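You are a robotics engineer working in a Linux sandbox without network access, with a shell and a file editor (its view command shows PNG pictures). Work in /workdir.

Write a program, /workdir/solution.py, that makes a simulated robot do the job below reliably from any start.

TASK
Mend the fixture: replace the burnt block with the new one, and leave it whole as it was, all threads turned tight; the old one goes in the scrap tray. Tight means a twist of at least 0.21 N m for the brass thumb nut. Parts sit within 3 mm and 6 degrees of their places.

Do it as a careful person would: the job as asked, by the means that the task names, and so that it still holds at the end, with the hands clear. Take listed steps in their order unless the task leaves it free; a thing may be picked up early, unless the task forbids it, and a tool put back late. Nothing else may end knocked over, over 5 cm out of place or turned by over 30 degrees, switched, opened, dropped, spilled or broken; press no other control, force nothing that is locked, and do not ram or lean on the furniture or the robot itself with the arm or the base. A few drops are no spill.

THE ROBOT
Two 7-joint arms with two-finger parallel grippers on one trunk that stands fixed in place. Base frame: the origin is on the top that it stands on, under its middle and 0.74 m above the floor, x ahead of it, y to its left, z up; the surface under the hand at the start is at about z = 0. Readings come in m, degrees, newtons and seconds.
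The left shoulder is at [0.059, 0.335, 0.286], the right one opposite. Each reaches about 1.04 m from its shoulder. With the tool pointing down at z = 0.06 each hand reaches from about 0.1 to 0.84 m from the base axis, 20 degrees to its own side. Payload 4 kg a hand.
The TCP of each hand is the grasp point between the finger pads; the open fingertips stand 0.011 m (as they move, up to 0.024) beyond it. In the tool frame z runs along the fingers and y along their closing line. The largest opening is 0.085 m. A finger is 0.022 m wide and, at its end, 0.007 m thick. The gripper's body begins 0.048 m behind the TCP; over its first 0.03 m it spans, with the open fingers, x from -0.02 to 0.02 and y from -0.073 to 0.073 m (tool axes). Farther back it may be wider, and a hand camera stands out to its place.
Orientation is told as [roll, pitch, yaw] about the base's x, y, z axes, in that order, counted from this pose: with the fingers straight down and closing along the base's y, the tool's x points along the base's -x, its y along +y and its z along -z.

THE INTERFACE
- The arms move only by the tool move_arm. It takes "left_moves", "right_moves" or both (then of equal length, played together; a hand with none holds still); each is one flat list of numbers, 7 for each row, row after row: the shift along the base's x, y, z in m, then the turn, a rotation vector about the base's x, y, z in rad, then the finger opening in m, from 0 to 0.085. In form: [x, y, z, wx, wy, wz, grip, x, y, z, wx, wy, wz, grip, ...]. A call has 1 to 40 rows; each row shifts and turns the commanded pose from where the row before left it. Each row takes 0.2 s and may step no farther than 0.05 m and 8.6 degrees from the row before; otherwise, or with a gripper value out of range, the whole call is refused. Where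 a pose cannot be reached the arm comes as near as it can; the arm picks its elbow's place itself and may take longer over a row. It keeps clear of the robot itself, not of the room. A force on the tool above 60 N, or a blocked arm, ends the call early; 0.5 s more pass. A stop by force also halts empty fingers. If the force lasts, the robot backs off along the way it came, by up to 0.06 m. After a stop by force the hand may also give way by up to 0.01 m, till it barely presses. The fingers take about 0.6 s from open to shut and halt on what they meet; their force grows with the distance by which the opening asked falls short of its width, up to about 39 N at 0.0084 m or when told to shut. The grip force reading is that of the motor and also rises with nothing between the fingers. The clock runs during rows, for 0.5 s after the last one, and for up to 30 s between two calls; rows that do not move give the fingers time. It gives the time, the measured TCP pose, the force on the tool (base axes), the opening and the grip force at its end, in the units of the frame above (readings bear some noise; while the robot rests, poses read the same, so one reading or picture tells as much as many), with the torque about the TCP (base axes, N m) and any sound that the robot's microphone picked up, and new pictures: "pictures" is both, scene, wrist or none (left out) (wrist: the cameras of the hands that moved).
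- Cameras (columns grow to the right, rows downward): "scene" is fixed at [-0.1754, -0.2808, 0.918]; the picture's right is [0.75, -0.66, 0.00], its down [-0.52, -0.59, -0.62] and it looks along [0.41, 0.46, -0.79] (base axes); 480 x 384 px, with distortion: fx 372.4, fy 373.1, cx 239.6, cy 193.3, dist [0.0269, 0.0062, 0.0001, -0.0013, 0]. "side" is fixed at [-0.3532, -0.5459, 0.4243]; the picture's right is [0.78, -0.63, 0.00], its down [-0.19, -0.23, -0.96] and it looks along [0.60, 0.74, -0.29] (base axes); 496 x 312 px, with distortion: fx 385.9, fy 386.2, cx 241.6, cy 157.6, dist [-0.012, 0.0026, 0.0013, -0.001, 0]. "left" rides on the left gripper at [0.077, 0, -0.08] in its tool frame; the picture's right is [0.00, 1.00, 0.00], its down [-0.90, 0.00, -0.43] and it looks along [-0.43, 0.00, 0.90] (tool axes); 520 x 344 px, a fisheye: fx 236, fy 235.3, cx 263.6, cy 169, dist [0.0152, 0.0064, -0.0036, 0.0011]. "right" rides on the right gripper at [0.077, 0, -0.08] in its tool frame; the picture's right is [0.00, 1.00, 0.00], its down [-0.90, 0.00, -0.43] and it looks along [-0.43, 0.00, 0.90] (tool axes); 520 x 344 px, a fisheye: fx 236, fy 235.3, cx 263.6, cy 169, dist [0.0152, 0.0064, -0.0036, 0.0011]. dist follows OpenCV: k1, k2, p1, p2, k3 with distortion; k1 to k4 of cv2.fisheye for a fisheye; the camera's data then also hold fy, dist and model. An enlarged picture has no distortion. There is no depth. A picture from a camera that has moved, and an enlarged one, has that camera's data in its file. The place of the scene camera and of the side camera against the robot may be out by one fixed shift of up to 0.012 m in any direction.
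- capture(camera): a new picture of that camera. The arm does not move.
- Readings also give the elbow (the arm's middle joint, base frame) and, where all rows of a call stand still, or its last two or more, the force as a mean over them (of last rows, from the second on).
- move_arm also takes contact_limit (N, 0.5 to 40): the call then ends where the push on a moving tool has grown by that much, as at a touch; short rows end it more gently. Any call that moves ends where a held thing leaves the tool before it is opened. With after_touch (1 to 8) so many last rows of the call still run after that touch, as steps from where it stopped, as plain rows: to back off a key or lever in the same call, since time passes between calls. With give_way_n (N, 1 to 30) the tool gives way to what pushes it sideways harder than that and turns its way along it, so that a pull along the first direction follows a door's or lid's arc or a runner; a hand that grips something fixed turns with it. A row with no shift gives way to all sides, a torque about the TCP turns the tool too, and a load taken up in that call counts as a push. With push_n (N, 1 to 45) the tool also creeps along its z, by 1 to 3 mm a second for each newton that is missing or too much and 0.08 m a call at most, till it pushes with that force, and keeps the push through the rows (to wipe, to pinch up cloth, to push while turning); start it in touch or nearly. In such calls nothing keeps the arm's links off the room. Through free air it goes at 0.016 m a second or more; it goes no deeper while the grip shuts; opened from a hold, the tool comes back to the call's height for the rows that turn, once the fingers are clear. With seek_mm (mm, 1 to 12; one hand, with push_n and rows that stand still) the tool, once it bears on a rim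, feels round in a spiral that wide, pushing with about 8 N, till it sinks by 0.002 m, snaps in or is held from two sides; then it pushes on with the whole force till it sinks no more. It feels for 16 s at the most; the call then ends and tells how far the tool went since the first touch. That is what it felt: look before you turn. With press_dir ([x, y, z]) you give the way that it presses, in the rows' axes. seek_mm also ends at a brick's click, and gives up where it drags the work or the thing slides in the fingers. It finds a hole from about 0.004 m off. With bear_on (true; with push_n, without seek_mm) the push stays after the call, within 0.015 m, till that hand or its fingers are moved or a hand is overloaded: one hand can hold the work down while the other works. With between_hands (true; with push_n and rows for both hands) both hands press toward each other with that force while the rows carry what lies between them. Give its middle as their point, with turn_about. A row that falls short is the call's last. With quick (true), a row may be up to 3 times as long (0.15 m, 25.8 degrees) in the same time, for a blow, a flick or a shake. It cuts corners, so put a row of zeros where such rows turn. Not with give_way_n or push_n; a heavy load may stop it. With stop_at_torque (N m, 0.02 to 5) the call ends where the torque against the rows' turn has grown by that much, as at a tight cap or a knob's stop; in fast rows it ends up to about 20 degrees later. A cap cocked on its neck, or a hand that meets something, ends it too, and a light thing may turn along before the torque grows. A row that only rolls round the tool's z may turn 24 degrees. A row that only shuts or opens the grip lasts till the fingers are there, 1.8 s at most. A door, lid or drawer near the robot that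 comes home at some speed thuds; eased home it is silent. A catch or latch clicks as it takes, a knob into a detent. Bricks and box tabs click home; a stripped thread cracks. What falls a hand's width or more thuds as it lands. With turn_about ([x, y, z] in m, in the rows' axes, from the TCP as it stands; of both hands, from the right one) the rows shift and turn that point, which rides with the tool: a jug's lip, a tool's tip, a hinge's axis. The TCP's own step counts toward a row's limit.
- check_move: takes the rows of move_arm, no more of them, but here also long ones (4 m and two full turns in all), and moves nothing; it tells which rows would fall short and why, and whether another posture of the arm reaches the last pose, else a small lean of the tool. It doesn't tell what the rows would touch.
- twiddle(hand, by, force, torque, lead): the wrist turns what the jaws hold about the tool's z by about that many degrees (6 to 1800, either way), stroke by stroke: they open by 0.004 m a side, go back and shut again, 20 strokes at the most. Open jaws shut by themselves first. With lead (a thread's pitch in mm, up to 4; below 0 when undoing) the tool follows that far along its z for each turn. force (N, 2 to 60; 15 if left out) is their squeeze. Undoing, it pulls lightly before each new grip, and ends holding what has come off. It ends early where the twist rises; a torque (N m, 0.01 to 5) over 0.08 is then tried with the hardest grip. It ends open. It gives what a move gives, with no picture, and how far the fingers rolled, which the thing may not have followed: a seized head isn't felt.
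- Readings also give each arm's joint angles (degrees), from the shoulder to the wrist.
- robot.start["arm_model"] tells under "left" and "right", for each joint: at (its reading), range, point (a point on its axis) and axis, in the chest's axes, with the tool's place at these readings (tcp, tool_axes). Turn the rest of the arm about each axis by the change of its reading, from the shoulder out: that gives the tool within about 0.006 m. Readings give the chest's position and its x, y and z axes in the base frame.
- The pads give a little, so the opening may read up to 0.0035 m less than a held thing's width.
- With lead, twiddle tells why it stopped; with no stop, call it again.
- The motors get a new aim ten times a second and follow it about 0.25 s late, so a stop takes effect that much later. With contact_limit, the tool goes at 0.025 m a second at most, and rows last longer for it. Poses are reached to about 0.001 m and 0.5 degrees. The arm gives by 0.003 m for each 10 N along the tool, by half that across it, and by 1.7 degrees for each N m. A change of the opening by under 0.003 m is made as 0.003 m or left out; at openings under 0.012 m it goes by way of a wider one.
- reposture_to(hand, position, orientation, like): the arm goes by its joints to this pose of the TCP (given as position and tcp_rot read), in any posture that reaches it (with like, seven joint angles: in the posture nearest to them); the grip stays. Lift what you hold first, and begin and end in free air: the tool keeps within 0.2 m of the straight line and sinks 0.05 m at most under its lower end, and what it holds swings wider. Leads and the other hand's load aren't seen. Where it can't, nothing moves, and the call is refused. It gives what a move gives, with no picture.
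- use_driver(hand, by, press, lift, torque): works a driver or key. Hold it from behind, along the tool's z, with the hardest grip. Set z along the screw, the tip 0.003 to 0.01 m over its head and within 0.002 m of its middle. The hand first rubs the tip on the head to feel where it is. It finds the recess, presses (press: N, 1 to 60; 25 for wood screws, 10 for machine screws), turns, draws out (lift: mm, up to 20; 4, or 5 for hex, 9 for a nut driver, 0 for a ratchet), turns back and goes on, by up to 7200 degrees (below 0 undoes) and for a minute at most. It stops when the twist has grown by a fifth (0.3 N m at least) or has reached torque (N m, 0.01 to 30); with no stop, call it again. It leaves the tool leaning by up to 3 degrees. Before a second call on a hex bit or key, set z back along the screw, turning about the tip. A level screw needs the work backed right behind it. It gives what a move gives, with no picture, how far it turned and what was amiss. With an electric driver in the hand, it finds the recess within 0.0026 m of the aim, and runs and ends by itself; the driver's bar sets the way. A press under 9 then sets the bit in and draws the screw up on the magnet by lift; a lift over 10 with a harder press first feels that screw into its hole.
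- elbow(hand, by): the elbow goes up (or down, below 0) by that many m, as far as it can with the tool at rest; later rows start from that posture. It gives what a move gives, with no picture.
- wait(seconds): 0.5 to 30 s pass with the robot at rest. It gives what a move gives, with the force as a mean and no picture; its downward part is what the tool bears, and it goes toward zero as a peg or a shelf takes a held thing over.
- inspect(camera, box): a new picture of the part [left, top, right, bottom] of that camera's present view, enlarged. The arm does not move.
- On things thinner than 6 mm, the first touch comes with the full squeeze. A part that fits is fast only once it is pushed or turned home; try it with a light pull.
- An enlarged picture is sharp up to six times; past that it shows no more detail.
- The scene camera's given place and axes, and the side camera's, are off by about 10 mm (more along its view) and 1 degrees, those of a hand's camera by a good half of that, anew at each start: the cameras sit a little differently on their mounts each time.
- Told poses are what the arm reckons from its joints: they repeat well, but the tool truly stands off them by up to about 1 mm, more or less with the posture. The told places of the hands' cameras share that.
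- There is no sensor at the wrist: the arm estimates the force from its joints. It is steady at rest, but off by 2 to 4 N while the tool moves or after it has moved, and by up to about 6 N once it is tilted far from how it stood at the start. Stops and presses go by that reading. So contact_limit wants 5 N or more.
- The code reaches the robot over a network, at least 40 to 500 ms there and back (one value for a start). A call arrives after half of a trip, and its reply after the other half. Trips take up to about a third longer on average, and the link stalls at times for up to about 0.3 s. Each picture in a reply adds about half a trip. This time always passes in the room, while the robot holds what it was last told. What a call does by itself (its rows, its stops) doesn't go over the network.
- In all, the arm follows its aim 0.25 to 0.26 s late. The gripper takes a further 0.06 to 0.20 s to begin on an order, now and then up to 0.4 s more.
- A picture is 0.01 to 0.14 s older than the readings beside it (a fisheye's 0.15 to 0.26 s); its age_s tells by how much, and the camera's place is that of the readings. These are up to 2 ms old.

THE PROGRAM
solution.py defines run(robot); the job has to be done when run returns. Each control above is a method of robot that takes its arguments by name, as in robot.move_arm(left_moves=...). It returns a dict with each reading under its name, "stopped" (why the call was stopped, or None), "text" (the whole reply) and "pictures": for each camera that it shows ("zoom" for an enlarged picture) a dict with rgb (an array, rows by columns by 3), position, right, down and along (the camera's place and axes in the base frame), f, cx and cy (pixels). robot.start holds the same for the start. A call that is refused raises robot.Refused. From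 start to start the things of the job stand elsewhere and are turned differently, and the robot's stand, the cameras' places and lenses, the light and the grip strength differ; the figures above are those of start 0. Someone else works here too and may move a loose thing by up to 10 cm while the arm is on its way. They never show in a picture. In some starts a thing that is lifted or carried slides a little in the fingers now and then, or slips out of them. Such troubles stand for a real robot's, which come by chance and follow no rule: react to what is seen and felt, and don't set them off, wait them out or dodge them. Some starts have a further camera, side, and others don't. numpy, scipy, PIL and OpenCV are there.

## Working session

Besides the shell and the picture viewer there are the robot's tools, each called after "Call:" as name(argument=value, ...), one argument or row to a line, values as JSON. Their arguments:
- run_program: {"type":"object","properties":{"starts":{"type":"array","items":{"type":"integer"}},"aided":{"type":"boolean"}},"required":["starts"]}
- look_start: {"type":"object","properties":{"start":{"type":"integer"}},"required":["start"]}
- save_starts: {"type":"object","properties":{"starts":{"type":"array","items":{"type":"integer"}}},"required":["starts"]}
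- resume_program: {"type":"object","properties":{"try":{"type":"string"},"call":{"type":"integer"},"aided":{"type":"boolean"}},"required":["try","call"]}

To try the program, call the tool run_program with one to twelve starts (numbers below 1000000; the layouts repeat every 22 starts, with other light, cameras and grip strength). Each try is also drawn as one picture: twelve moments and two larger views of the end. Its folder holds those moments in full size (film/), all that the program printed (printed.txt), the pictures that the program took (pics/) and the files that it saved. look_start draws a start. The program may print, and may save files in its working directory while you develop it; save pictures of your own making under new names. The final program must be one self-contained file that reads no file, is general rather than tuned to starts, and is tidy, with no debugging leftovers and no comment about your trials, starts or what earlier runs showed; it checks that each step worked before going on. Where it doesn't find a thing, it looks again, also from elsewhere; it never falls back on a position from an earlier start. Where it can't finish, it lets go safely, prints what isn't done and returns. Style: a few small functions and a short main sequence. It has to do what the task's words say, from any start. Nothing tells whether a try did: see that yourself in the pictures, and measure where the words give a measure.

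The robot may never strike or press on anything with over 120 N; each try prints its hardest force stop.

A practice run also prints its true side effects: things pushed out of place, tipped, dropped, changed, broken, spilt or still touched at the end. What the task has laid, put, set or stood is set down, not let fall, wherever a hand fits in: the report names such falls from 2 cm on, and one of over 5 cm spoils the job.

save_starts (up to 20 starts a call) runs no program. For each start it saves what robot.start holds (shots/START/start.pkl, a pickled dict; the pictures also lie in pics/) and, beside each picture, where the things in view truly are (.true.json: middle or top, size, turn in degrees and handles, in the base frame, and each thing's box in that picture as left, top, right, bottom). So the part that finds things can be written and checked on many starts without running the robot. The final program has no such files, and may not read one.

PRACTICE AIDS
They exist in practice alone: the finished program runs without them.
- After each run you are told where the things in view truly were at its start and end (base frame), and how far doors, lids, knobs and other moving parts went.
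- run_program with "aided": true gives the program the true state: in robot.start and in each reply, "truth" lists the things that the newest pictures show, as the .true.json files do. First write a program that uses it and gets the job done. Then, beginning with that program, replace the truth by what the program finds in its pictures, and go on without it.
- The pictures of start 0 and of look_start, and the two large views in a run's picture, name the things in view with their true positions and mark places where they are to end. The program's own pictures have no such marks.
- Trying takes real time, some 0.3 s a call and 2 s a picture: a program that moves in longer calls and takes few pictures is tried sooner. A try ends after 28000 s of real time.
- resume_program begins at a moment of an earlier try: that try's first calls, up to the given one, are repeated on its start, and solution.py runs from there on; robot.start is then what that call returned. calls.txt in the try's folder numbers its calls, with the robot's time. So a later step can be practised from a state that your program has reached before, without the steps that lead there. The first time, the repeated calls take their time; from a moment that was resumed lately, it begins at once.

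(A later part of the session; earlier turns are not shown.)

View /workdir/dev/v.png

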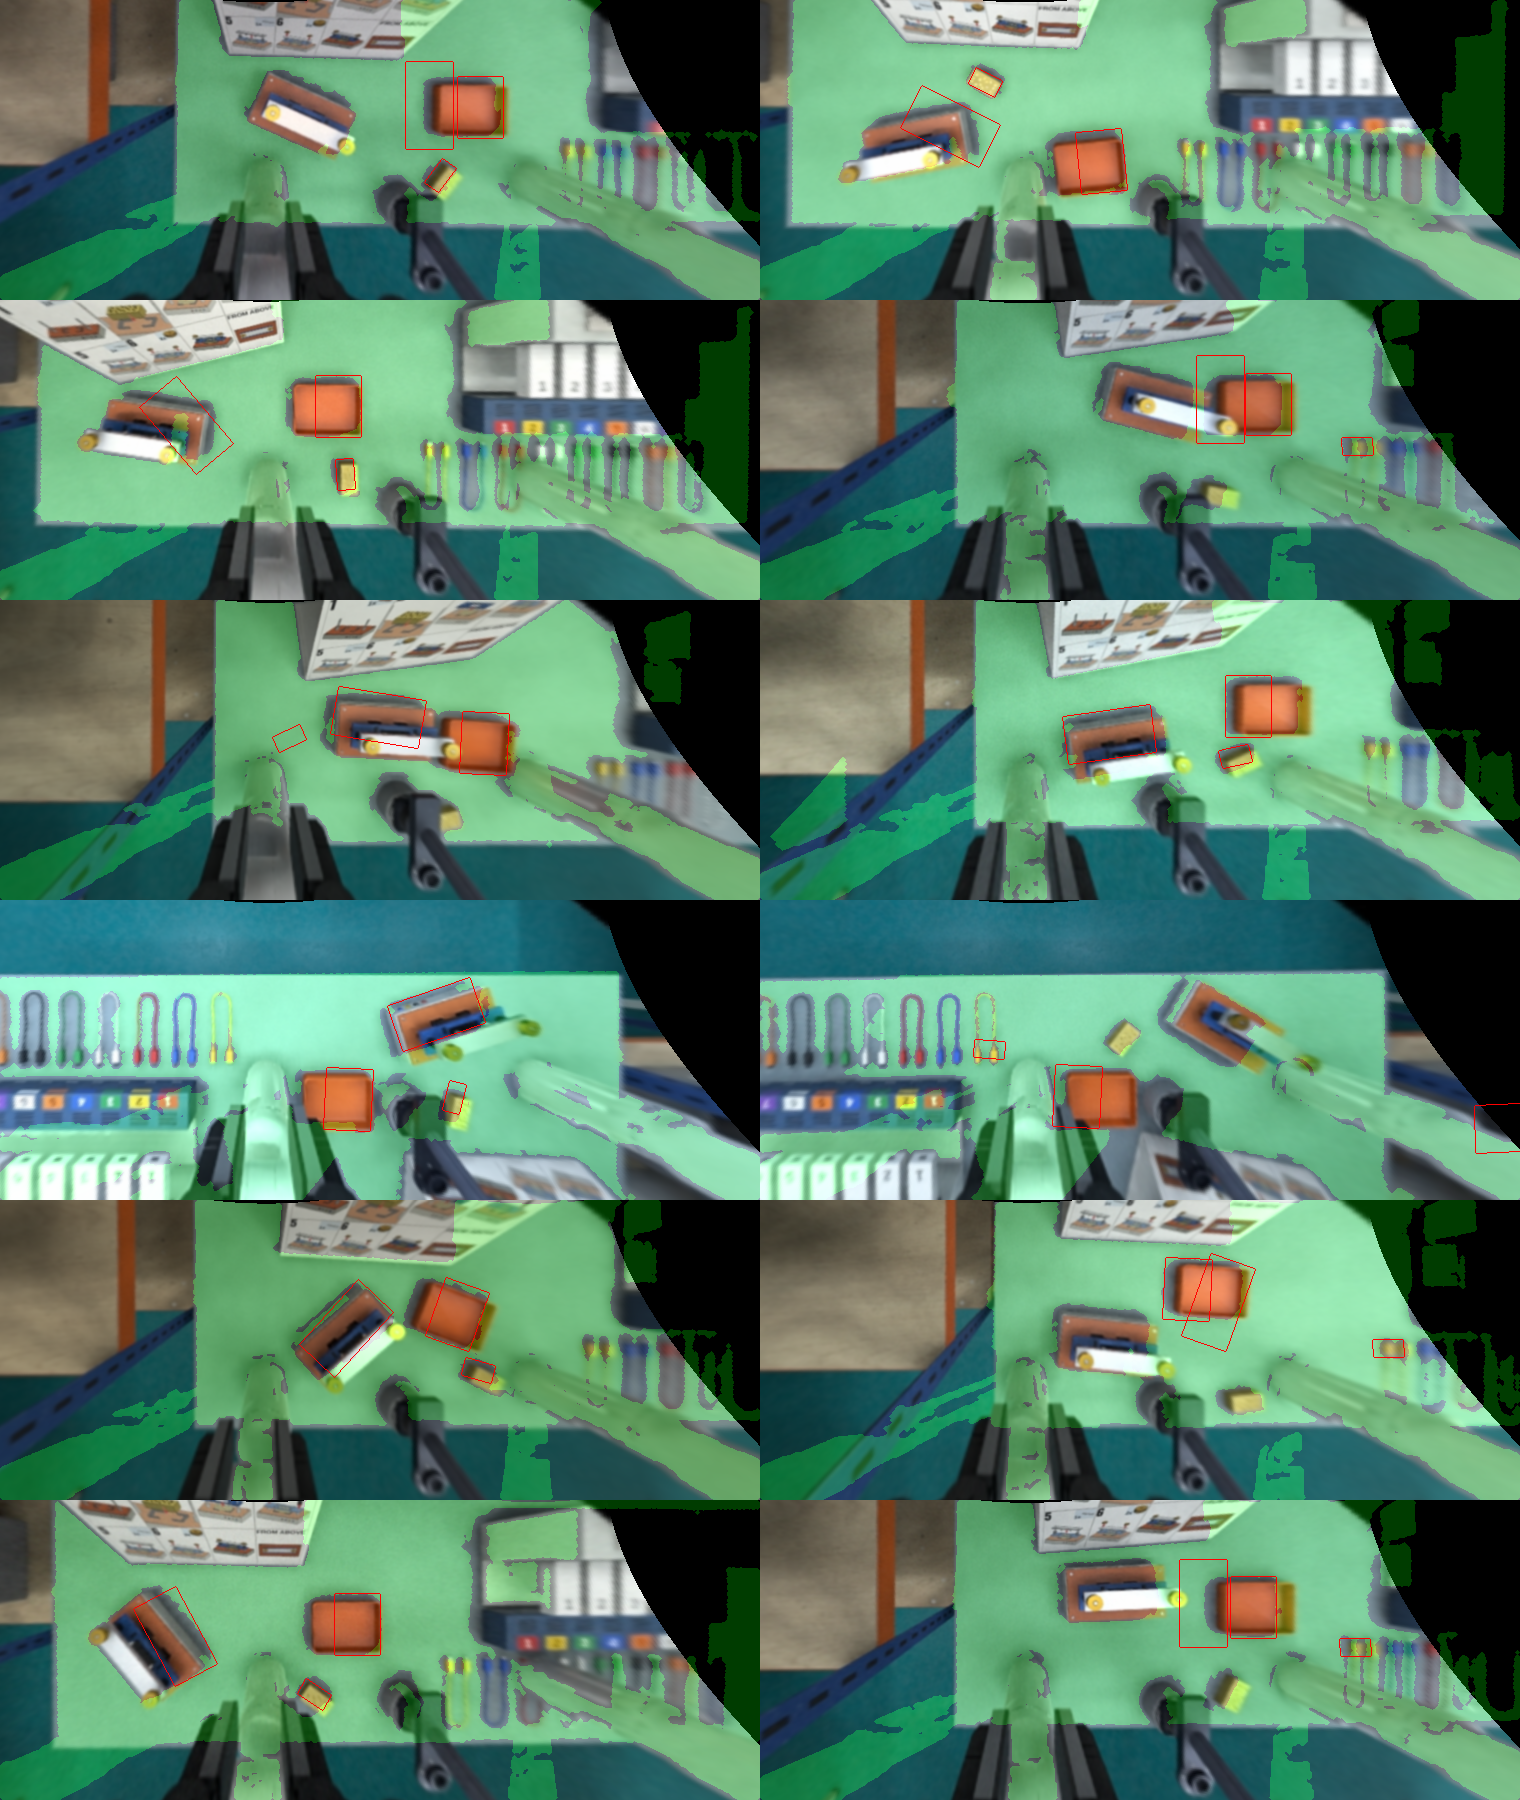

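```bash
cd /workdir; ls; ls dev runs; cat dev/dbg.py dev/p0.py dev/p1.py
```

```text
dev
pics
runs
shots
solution.py
start0
dev:
dbg.py
e7.py
kin.py
lay.py
mont.py
off.py
old
p0.py
p1.py
p2.py
p3.py
p_arm.py
post.py
reach.py
v.png

runs:
003_start0
004_start0
005_start0
006_start0
007_start0
008_start0
009_start0
010_start0
011_start1
011_start13
011_start15
011_start19
011_start4
011_start8
012_start0
012_start10
012_start11
012_start15
012_start16
012_start18
012_start2
012_start21
012_start3
012_start5
012_start6
012_start9
import time, pickle
import numpy as np
np.set_printoptions(suppress=True, linewidth=200)
_f = open('log.txt', 'w')
def log(*a): print(*a, file=_f, flush=True)
TRUTH = {}
def note_truth(reply):
    seen = {}
    for t in reply.get('truth', []) or []:
        if 'drawer' not in t['name']: seen.setdefault(t['name'], []).append(t)
    TRUTH.update(seen)
def log_reply(arm, reply):
    note_truth(reply)
    get = lambda n: np.array(reply[arm.side + '_' + n])
    extra = [l for l in reply['text'].split('\n') if not l.startswith(('left_', 'right_', 'chest', 'time', 'stop'))]
    log('  ', arm.side[0], reply['time'], (arm.pose[:3] * 1000).round(1), np.degrees(arm.pose[3:]).round(1), 'F', get('force'), 'T', get('wrist_torque')[2], 'o', round(arm.opening * 1000, 1), get('gripper_force'),
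        'q', get('joint angles').round().astype(int), reply['stopped'] or '', *[e[:300] for e in extra])
import cv2
import numpy as np
from scipy import ndimage, optimize
from scipy.spatial.transform import Rotation

# A pose is [x, y, z, roll, pitch, yaw] in m and rad, a frame is its 4 x 4 matrix. In the hand's frame the
# fingers point along -z and close along y, and the camera stands out toward -x.
OPEN = 0.085
FEET = np.array([[0.06, 0.33], [0.06, -0.33]])


class Trouble(Exception):
    """A step did not work."""


def wrap(angle):
    return (angle + np.pi) % (2 * np.pi) - np.pi


def frame(pose):
    pose = np.asarray(pose, float)
    matrix = np.tile(np.eye(4), pose.shape[:-1] + (1, 1))
    matrix[..., :3, :3], matrix[..., :3, 3] = Rotation.from_euler('xyz', pose[..., 3:]).as_matrix(), pose[..., :3]
    return matrix


def shift(x=0.0, y=0.0, z=0.0, roll=0.0, pitch=0.0, yaw=0.0):
    return frame([x, y, z, roll, pitch, yaw])


def pose_of(matrix):
    return np.r_[matrix[:3, 3], Rotation.from_matrix(matrix[:3, :3]).as_euler('xyz')]


def placed(matrix, points):
    return points @ np.swapaxes(matrix[..., :3, :3], -1, -2) + matrix[..., None, :3, 3]


def raised(pose, by):
    return pose + [0, 0, by, 0, 0, 0]


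def grid(*values):
    return np.stack(np.meshgrid(*values, indexing='ij'), -1).reshape(-1, len(values))


def circle(radius, z, count):
    angles = np.arange(count) * 2 * np.pi / count
    return np.c_[radius * np.cos(angles), radius * np.sin(angles), np.full(count, z)]


class Arm:
    """One arm: its readings, a rough model of its reach, and its moves."""

    def __init__(self, robot, side):
        self.robot, self.side, self.sense = robot, side, 1 if side == 'right' else -1
        model = robot.start['arm_model'][side]
        points = np.array(model['point'] + [model['tcp']]) + robot.start['chest position']
        self.shoulder = np.r_[points[0, :2], points[1, 2]]
        self.links = np.linalg.norm(points[[3, 5, 7]] - points[[1, 3, 5]], axis=1)
        self.gap, self.parked = OPEN, False
        self.read(robot.start, new_aim=True)

    def read(self, reply, new_aim=False):
        get = lambda name: np.array(reply[f'{self.side}_{name}'])
        self.reply, self.joints, self.opening = reply, np.radians(get('joint angles')), float(get('opening'))
        self.pose = self.unwound(np.r_[get('position'), np.radians(get('tcp_rot'))], self.sense * self.joints[6])
        if new_aim or reply['stopped']:
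            self.aim = self.pose.copy()
        log_reply(self, reply) #DBG
        return not reply['stopped']

    def bearing(self, pose):
        wrist = pose[:3] + self.links[2] * frame(pose)[:3, 2] - self.shoulder
        return np.arctan2(wrist[1], wrist[0])

    def unwound(self, pose, wrist=0.0):
        """The same pose, its yaw counted so that the last joint stands near that angle."""
        middle = self.bearing(pose) - np.pi + wrist
        return np.r_[pose[:5], middle + wrap(pose[5] - middle)]

    def posture(self, hands):
        """Joint angles with the elbow up for frames of the hand, and how far they stay from their ends."""
        upper, fore, hand = self.links
        wrist = hands[..., :3, 3] + hand * hands[..., :3, 2] - self.shoulder
        span, bearing = np.linalg.norm(wrist, axis=-1), np.arctan2(wrist[..., 1], wrist[..., 0])
        elbow = np.arccos(np.clip((span ** 2 - 0.025 ** 2 - upper ** 2 - fore ** 2) / (2 * upper * fore), -1, 1))
        lean = np.arccos(wrist[..., 2] / span) - np.arctan2(fore * np.sin(elbow), upper + fore * np.cos(elbow))
        forearm = Rotation.from_euler('ZY', np.stack([bearing, lean + elbow], -1)).as_matrix()
        rest = np.swapaxes(forearm, -1, -2) @ hands[..., :3, :3] * [1, -1, -1]
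        twist, bend = np.arctan2(rest[..., 1, 2], rest[..., 0, 2]), np.arccos(np.clip(rest[..., 2, 2], -1, 1))
        roll = np.arctan2(rest[..., 2, 1], -rest[..., 2, 0])
        joints = np.stack([self.sense * bearing, lean, 0 * lean, elbow, -self.sense * twist, bend, -self.sense * roll], -1)
        margins = [2 * (np.radians(145) - elbow), elbow - 0.25, 2.04 - bend, bend - 0.15, 1.6 - abs(twist), 2.95 - abs(roll)]
        return joints, np.min(margins, axis=0)

    def rows(self, path, gap, step, turn):
        rows, here = [], self.aim
        for goal in path:
            count = max(np.linalg.norm((goal - here)[:3]) / step, np.abs(goal - here)[3:].sum() / turn)
            poses = np.linspace(here, goal, int(count) + 2)
            turns = Rotation.from_euler('xyz', poses[:, 3:])
            rows += np.c_[np.diff(poses[:, :3].round(4), axis=0), (turns[1:] * turns[:-1].inv()).as_rotvec(),
                          np.full(len(poses) - 1, gap)].tolist()
            here = goal
        return rows

    def move(self, *path, gap=None, step=0.045, turn=0.145, **options):
        """Moves through the poses; False if it was stopped or fell short."""
        self.gap = self.gap if gap is None else gap
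        rows, self.aim = self.rows(path, self.gap, step, turn), path[-1]
        for i in range(0, len(rows), 40):
            if not self.read(self.robot.move_arm(**{self.side + '_moves': sum(rows[i:i + 40], [])}, **options)):
                return False
            if 'short' in self.reply['text']:
                return not self.read(self.reply, new_aim=True)
        return True

    def grip(self, gap):
        self.move(self.aim, gap=gap)

    def can(self, *path, gap=None):
        rows = self.rows(path, self.gap if gap is None else gap, 0.3, 0.8)
        text = self.robot.check_move(**{self.side + '_moves': sum(rows[:40], [])})['text']
        if 'fall short' in text: log('   check', self.side, len(rows), path[-1].round(3), text[:170]) #DBG
        return 'fall short' not in text

    def reposture(self, pose):
        like = np.degrees(self.posture(frame(pose))[0])
        self.read(self.robot.reposture_to(hand=self.side, position=pose[:3].tolist(), like=like.tolist(),
                                          orientation=np.degrees(wrap(pose[3:])).tolist()), new_aim=True)

    def facing(self, bearing, radius, z, pitch=0.0):
        """A pose beside the arm's own foot, the camera outward."""
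        place = self.shoulder[:2] + radius * np.array([np.cos(bearing), np.sin(bearing)])
        return self.unwound(np.r_[place, z, 0, pitch, bearing + np.pi])

    def draw_in(self):
        """Brings the hand back from the furniture and up over the arm's own foot."""
        self.read(self.robot.elbow(hand=self.side, by=0.2), new_aim=True)
        home = self.facing(0, 0.21, 0.45)
        near = np.r_[min(self.aim[0], home[0]), self.aim[1], max(self.aim[2], 0.38), self.aim[3:]]
        near[5] = 0.75 * near[5] + 0.25 * (self.bearing(near) - np.pi)
        self.move(near, np.r_[home[0], (near[1:] + home[1:]) / 2], home, gap=0.02)
        self.reposture(home)

    def park(self):
        if not self.parked:
            self.reposture(self.facing(0, 0.25, 0.67, 0.55))
        self.parked = True
```

```bash
cd /workdir; cat dev/p2.py dev/p3.py dev/off.py; cat /tmp/t2.py; cat /tmp/t.py
```

```text
class Part:
    """A box or an upright cylinder; its frame lies in the middle of that body, `foot` above its lowest point."""

    def __init__(self, name, colour, size, foot=None, top_only=False):
        self.name, self.colour, self.size, self.round = name, colour, np.array(size), size[0] == size[1]
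        self.foot, self.frame, half = foot or size[2] / 2, None, self.size / 2
        rim = circle(half[0], 0, 32) if self.round else grid([-half[0], half[0]], [-half[1], half[1]], [0])
        self.corners = np.vstack([rim + [0, 0, half[2]], rim - [0, 0, half[2]]])
        self.outline = self.corners[:len(rim)] if top_only else self.corners

    def points(self):
        return placed(self.frame, self.corners)


class View:
    """A picture of a hand camera, its colours counted against the bench's."""

    def __init__(self, picture, mount, bench):
        self.picture, self.told = picture, np.eye(4)
        self.told[:3] = np.array([picture[key] for key in ('right', 'down', 'along', 'position')]).T
        self.camera = self.told @ mount
        self.rgb = cv2.GaussianBlur(picture['rgb'].astype(np.float32), (0, 0), 0.8)
        tint = np.log((self.rgb + 6) / (bench + 6)).astype(np.float32)
        light, red, yellow = tint.mean(2), tint[..., 0] - tint[..., 1], (tint[..., 0] + tint[..., 1]) / 2 - tint[..., 2]
        chroma = np.hypot(red, yellow)
        plain = light[(chroma < 0.1) & (abs(light) < 0.45)]
        light -= np.median(plain) if plain.size > 0.1 * light.size else 0
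        grey = 2 - chroma / 0.18
        self.classes = dict(
            orange=np.minimum(red - 0.25 * yellow, yellow) / 0.3,
            yellow=(np.minimum(yellow, yellow - 1.3 * red) - 0.05) / 0.35,
            blue=(-yellow - 0.1) / 0.35,
            black=np.minimum((-light - 0.4) / 0.5, grey + 0.7),
            silver=np.minimum((light - 0.04) / 0.2, grey),
            bench=np.minimum(np.minimum(0.5 - light, light + 0.75) / 0.15, 2.2 - chroma / 0.1))

    def project(self, points, camera=None):
        local, picture = placed(np.linalg.inv(self.camera if camera is None else camera), points), self.picture
        scale = 1 / np.maximum(local[:, 2], 1e-3)
        if picture.get('model') == 'fisheye':
            off = np.hypot(local[:, 0], local[:, 1]) + 1e-9
            angle = np.arctan2(off, local[:, 2]).clip(0, 1.5)
            scale = angle * np.polyval([*picture['dist'][::-1], 1], angle ** 2) / off
        return local[:, :2] * scale[:, None] * [picture['f'], picture.get('fy', picture['f'])] + [picture['cx'], picture['cy']]

    def sample(self, image, pixels):
        return cv2.remap(image, pixels.astype(np.float32), None, cv2.INTER_LINEAR, borderValue=(np.nan,) * 3)

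    def edges(self, part, at, reach):
        """Points of the part's outline, their outward normals, the edges found along these and how clear those are."""
        pixels = self.project(placed(at, part.outline))
        hull = cv2.convexHull(pixels.astype(np.float32), returnPoints=False).ravel()
        hull = np.r_[hull, hull[0]]
        sides = np.diff(pixels[hull], axis=0)
        ends = np.r_[0, np.cumsum(np.linalg.norm(sides, axis=1))]
        along = (np.arange(120) + 0.5) / 120 * ends[-1]
        points = np.c_[tuple(np.interp(along, ends, part.outline[hull, i]) for i in range(3))]
        normals = (sides[:, ::-1] * [1, -1] / np.diff(ends)[:, None])[np.searchsorted(ends, along) - 1]
        per_metre = self.picture['f'] / placed(np.linalg.inv(self.camera) @ at, points)[:, 2]
        steps = np.arange(-int(reach * per_metre.mean()) - 5, int(reach * per_metre.mean()) + 6)
        lines = self.project(placed(at, points))[:, None] + normals[:, None] * steps[:, None]
        profile = self.sample(self.classes[part.colour], lines)
        drop = ndimage.correlate1d(profile.clip(0, 1), [1, 1, 1, 0, 0, 0, -1, -1, -1], axis=1) / 3
        strength = np.linalg.norm(np.gradient(self.sample(self.rgb, lines), axis=1), axis=2)
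        score = np.nan_to_num(drop.clip(0, 0.6) * np.sqrt(strength) * -np.gradient(profile.clip(-0.3), axis=1))
        row, best = np.arange(len(points)), (score * (1 - 0.3 * (steps / steps[-1]) ** 2))[:, 4:-4].argmax(1) + 4
        before, peak, after = (score[row, best + i] for i in (-1, 0, 1))
        between = np.clip((before - after) / np.minimum(2 * (before - 2 * peak + after), -1e-6), -1, 1)
        clear = np.nan_to_num(np.minimum(drop[row, best] / 0.5, strength[row, best] / 5)).clip(0, 1)
        return points, normals / per_metre[:, None], lines[row, best] + normals * between[:, None], clear

    def misfit(self, edges, at, camera=None):
        points, normals, found, clear = edges
        return ((self.project(placed(at, points), camera) - found) * normals).sum(1)

    def fit(self, part, at, free=(0, 1, 5), reach=0.008):
        """The part's frame that suits the picture best, and the share of its outline that is then seen."""
        def moved(values):
            change = np.zeros(6)
            change[list(free)] = values
            return shift(*at[:3, 3]) @ frame(change) @ shift(*-at[:3, 3]) @ at

        for far in (reach, reach / 2, 0.002, 0.001):
            edges = self.edges(part, at, far)
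            residue = lambda values: np.r_[edges[3] * self.misfit(edges, moved(values)), 0.003 * values]
            at = moved(optimize.least_squares(residue, np.zeros(len(free)), loss='cauchy', f_scale=far / 4, x_scale=0.01, gtol=1e-14).x)
        return at, np.mean(edges[3] * (abs(self.misfit(edges, at)) < 0.0007))


class Bench:
    """A map of the bench top: where it is bare, and how high things stand on it."""
    CELL, CORNER, SHAPE = 0.0025, np.array([-0.25, -0.9]), (300, 760)

    def __init__(self):
        self.places = self.CORNER + grid(*map(np.arange, self.SHAPE)) * self.CELL
        self.bare, self.parts = np.zeros(self.SHAPE, bool), []
        near = lambda place: np.linalg.norm(self.places - place, axis=1).reshape(self.SHAPE)
        x, y = self.places.T.reshape(2, *self.SHAPE)
        # Nothing passes over the arms' feet, the mast or the furniture ahead.
        tall = (near(FEET[0]) < 0.06) | (near(FEET[1]) < 0.06) | ((x < 0.025) & (abs(y) < 0.025)) | (x > 0.425)
        self.fixed = np.where(tall, 1.0, np.where(near([0, 0]) < 0.07, 0.11, 0.0)).astype(np.float32)

    def cells(self, points):
        index = ((points[..., :2] - self.CORNER) / self.CELL).round().astype(int).clip(0, np.array(self.SHAPE) - 1)
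        return index[..., 0], index[..., 1]

    def from_above(self, view, image, z):
        pixels = view.project(np.c_[self.places, np.full(len(self.places), z)])
        return np.nan_to_num(view.sample(image, pixels.reshape(*self.SHAPE, 2)))

    def note_bare(self, view):
        """Adds the wide, smooth stretches of the bench's colour in this picture."""
        light = np.log(cv2.GaussianBlur(view.rgb.mean(2), (0, 0), 0.8) + 6)
        smooth = (view.classes['bench'] > 0.5) & (np.hypot(*np.gradient(light)) < 0.035)
        labels, count = ndimage.label(ndimage.binary_opening(self.from_above(view, np.float32(smooth), 0) > 0.5, iterations=2))
        each = np.arange(count + 1)
        bright = ndimage.mean(self.from_above(view, view.classes['silver'].clip(0, 1), 0), labels, each)
        self.bare |= ((np.bincount(labels.ravel()) * self.CELL ** 2 > 0.015) & (bright < 0.6) & (each > 0))[labels]

    def cover(self, points, margin=0.0):
        """The cells under these points' convex hull."""
        cover = np.zeros(self.SHAPE, np.uint8)
        cv2.fillConvexPoly(cover, cv2.convexHull(np.int32(np.c_[self.cells(points)[::-1]])), 1)
        return self.widened(cover, margin) > 0

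    def widened(self, image, margin):
        return cv2.dilate(image, cv2.getStructuringElement(cv2.MORPH_ELLIPSE, (2 * round(margin / self.CELL) + 1,) * 2))

    def search(self, views, part, rests, allowed):
        """The frame, out of the rests turned and shifted over the allowed cells, that shows the part's colour best."""
        best, around = (-np.inf, None), self.bare.astype(np.float32)
        others = np.any([self.cover(p.points(), 0.012) for p in self.parts if p is not part and p.colour == part.colour] + [0 * around], 0)
        for view, rest in ((view, rest) for view in views for rest in rests):
            colour = self.from_above(view, view.classes[part.colour].clip(0, 1), placed(rest, part.outline)[:, 2].mean()) * ~others
            for yaw in np.arange(0, np.pi, 0.1) if not part.round or abs(rest[2, 2]) < 0.9 else [0]:
                turned = shift(yaw=yaw) @ rest
                shape = self.cover(placed(turned, part.corners) + [*self.CORNER + 60 * self.CELL, 0])[:121, :121].astype(np.float32)
                band = self.widened(shape, 0.015) - shape
                inner = cv2.filter2D(np.float32(colour), -1, shape / shape.sum() - band / band.sum())
                score = np.where(allowed, inner * np.sqrt(cv2.filter2D(around, -1, band / band.sum()).clip(0.1)), -1)
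                if score.max() > best[0]:
                    best = score.max(), shift(*self.places[score.argmax()]) @ turned
        return best
"""offline helpers"""
import json, glob, pickle, os, sys
import numpy as np, cv2
from PIL import Image
np.set_printoptions(suppress=True, linewidth=200, precision=3)
def load(png):
    d = json.load(open(png[:-4] + '.json')); d = {k: (np.array(v) if isinstance(v, list) else v) for k, v in d.items()}
    d['rgb'] = np.array(Image.open(png).convert('RGB')); return d
def truth(s):
    T = {}
    for c in ['scene', 'side', 'left', 'right']:
        try: d = json.load(open(f'/workdir/shots/{s%22}/pics/000_{c}.true.json'))
        except Exception: continue
        for t in d['things']: T[t['name']] = t
    return T
def pics(run, kind): return sorted(glob.glob(f'/workdir/runs/{run}/pics/*_{kind}.png'))
def log(*a): print(*a)
exec(open('/tmp/t.py').read().split('d0=')[0])
d0=np.array([0.2158,0.1159,0.005,0.0285,0.0104,0.1795,0.0355]); m=model(d0)
for s,B,V in D:
    p=np.zeros(9)
    for it in range(3):
        E=[]
        for i,v in enumerate(V):
            v.camera=v.told@frame(p[:6]); A=B@shift(p[6],p[7],yaw=p[8])
            for k,(part,seat) in enumerate(m):
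                if v.picture['f']>800 or (it==0 and k): continue
                at=v.fit(part,A@seat,(0,1,2,5),0.014)[0] if it==0 else A@seat
                e=v.edges(part,at,[0.001,0.003,0.0015][it])
                if e[3].mean()>0.3: E.append((i,v,k,e))
        def res(x):
            M=frame(x[:6]); A=B@shift(x[6],x[7],yaw=x[8])
            return np.r_[np.concatenate([e[3]*v.misfit(e,A@m[k][1],v.told@M) for i,v,k,e in E]),0.003*x[:9]]
        p=optimize.least_squares(res,p,loss='cauchy',f_scale=0.0003,x_scale=0.01,gtol=1e-14).x
    A=B@shift(p[6],p[7],yaw=p[8]); out=[]
    for v in V:
        v.camera=v.told@frame(p[:6])
        if v.picture['f']<800:
            at,q=v.fit(m[0][0],A@m[0][1]); d=pose_of(np.linalg.inv(A@m[0][1])@at); out.append(f'B({d[0]*1000:.1f},{d[1]*1000:.1f},{np.degrees(d[5]):.2f})')
        else:
            N=min((A@m[k][1] for k in (1,2)),key=lambda N:np.linalg.norm(v.project(N[None,:3,3])-260))
            at,q=v.fit(m[1][0],N,(0,1),0.004); d=pose_of(np.linalg.inv(N)@at); out.append(f'N({d[0]*1000:.1f},{d[1]*1000:.1f})')
    print(s,(p[6:8]*1000).round(1),*out)
    if s in (0,21):
        for v in V:
            if v.picture['f']>800: continue
            at=A@m[0][1]; e=v.edges(m[0][0],at,0.003); r=v.misfit(e,at)*1000
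            c=(np.linalg.inv(at)@v.camera)[:3,3]; print('  cam',c.round(3))
            for name,sel in (('+x',e[0][:,0]>0.1078),('-x',e[0][:,0]<-0.1078),('+y',e[0][:,1]>0.0578),('-y',e[0][:,1]<-0.0578)):
                print('    ',name,r[sel&(e[3]>0.6)].round(1)[::2 if 'y' in name else 1])
import sys,time; sys.path.insert(0,'/workdir/dev')
from off import *
for f in ('p0','p2','p3'): exec(open(f'/workdir/dev/{f}.py').read())
ims=[]
for s in (0,2,3,5,6,9,10,11,15,16,18,21):
    T=truth(s); run=f'012_start{s}'; V=[]; b=Bench(); t0=time.time()
    for side in ('left','right'):
        p=load(pics(run,side)[1]); v=View(p,np.eye(4),np.ones(3)*100)
        uv=v.project(grid(np.linspace(0,.3,30),np.linspace(-.25,.25,50)+(0.2 if side=='left' else -0.1),[0]))
        V.append(View(p,np.eye(4),np.nanmedian(v.sample(v.rgb,uv[None])[0],axis=0))); b.note_bare(V[-1])
    out=[]
    im=np.dstack([b.from_above(V[0],V[0].rgb[...,i].copy(),0) for i in range(3)]); im[b.bare,1]+=60
    for part,name in ((Part('tray','orange',(0.152,0.112,0.03)),'scrap tray'),(Part('base','orange',(0.216,0.116,0.052),top_only=True),'fixture base'),(Part('b','yellow',(0.072,0.04,0.024)),'new block')):
        sc,part.frame=b.search(V,part,[shift(z=part.foot)],b.fixed<1); b.parts.append(part); t=T[name]
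        out.append(f"{name} {sc:.2f} {((part.frame[:2,3]-t.get('centre',t.get('top'))[:2])*1000).round()} {(np.degrees(pose_of(part.frame)[5])-t['yaw']+90)%180-90:.0f}")
        im[b.cover(part.points(),0.003)&~b.cover(part.points())]=(255,0,0)
    print(s,*out,round(time.time()-t0,1)); ims.append(im.clip(0,255).astype(np.uint8)[::-1,::-1])
Image.fromarray(np.vstack([np.hstack(ims[i:i+2]) for i in range(0,12,2)])).save('dev/v.png')
```

```bash
cd /workdir; cat dev/e7.py; cat dev/mont.py
```

```text
def zoom(robot, arm, centre, half):
    pic = robot.start['pictures'][arm.side]
    H = frame(arm.pose)
    cam = H[:3,3] + H[:3,:3] @ [-0.077,0,0.08]
    R = H[:3,:3] @ np.array([[0,1,0],[0.9,0,0.43],[0.43,0,-0.9]]).T
    p = (centre + grid([-half,half],[-half,half],[0.0]) - cam) @ R
    r = np.hypot(p[:,0],p[:,1]); th = np.arctan2(r,p[:,2])
    uv = p[:,:2]/r[:,None]*th[:,None]*pic['f'] + [pic['cx'],pic['cy']]
    h,w = pic['rgb'].shape[:2]
    box = np.r_[np.clip(uv.min(0),0,[w,h]), np.clip(uv.max(0),0,[w,h])].round().astype(int).tolist()
    r = robot.inspect(camera=arm.side, box=box); note_truth(r)
    z = r['pictures']['zoom']
    log('zoom', box, z['rgb'].shape, z['f'])
def run(robot):
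    arms = [Arm(robot, s) for s in ('left', 'right')]
    for a in arms: a.draw_in()
    for a in arms: note_truth(robot.capture(camera=a.side))
    for a in arms: a.park()
    fx = TRUTH['fixture base'][0]; c = np.array(fx['centre']); yaw = np.radians(fx['yaw'])
    B = shift(c[0], c[1], 0, yaw=yaw)
    def score(a):
        ms = []
        for x, z in ((-0.075, 0.111), (0.075, 0.111), (0, 0.08)):
            p = placed(B, np.array([[x, 0, z]]))[0]
            ms.append(a.posture(frame(np.r_[p, 0, 0, a.bearing(np.r_[p,0,0,0]) + np.pi]))[1])
        return min(ms)
    sc = [score(a) for a in arms]; log('scores', sc)
    a = arms[0] if sc[0] > min(0.2, sc[1]) else arms[1]
    b = a.bearing(np.r_[c, 0, 0, 0]); b = np.sign(b) * np.clip(abs(b), 0.8, 1.2)
    a.reposture(a.facing(b, 0.3, 0.27))
    log('model', np.degrees(a.posture(frame(a.pose))[0]).round())
    mid = a.unwound(np.r_[c[:2], 0.24, 0, 0, a.bearing(np.r_[c, 0, 0, 0]) + np.pi])
    a.move(mid, gap=OPEN)
    for d in (0, -2.1, 2.1):
        p = mid + [0, 0, 0, 0, 0, d]
        if not a.can(p): continue
        a.move(p, p, turn=0.2)
        log('model', np.degrees(a.posture(frame(a.pose))[0]).round())
        zoom(robot, a, np.r_[c[:2], 0.052], 0.11)
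        if d == 0: robot.capture(camera=a.side)
    for x in (-0.075, 0.075):
        p = a.unwound(np.r_[placed(B, np.array([[x, 0, 0.21]]))[0], 0, 0, a.bearing(np.r_[c, 0, 0, 0]) + np.pi + 1.0])
        if not a.can(p): continue
        a.move(p, p)
        zoom(robot, a, np.r_[p[:2], 0.136], 0.025)
        zoom(robot, a, np.r_[c[:2], 0.052], 0.11)
    p = a.unwound(np.r_[c[:2], 0.3, 0.2, 0.4, a.aim[5]])
    if a.can(p):
        a.move(p); log('model', np.degrees(a.posture(frame(a.pose))[0]).round())
    print(a.side, np.round(sc, 2), a.reply['time'])
import sys
from PIL import Image, ImageDraw
def mont(fs,out='/workdir/dev/v.png',cols=4,size=None):
    ims=[Image.open(f).convert('RGB') for f in fs]
    if size: ims=[im.resize((size,int(size*im.size[1]/im.size[0])),Image.LANCZOS) for im in ims]
    w=max(i.size[0] for i in ims); h=max(i.size[1] for i in ims)
    cols=min(cols,len(ims))
    M=Image.new('RGB',(w*cols,h*((len(ims)+cols-1)//cols)))
    for i,im in enumerate(ims):
        ImageDraw.Draw(im).text((3,3),fs[i].split('/')[-1],fill=(255,255,0))
        M.paste(im,((i%cols)*w,(i//cols)*h))
    M.save(out)
if __name__=='__main__':
    mont(sys.argv[3:],cols=int(sys.argv[1]),size=int(sys.argv[2]) or None)
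```

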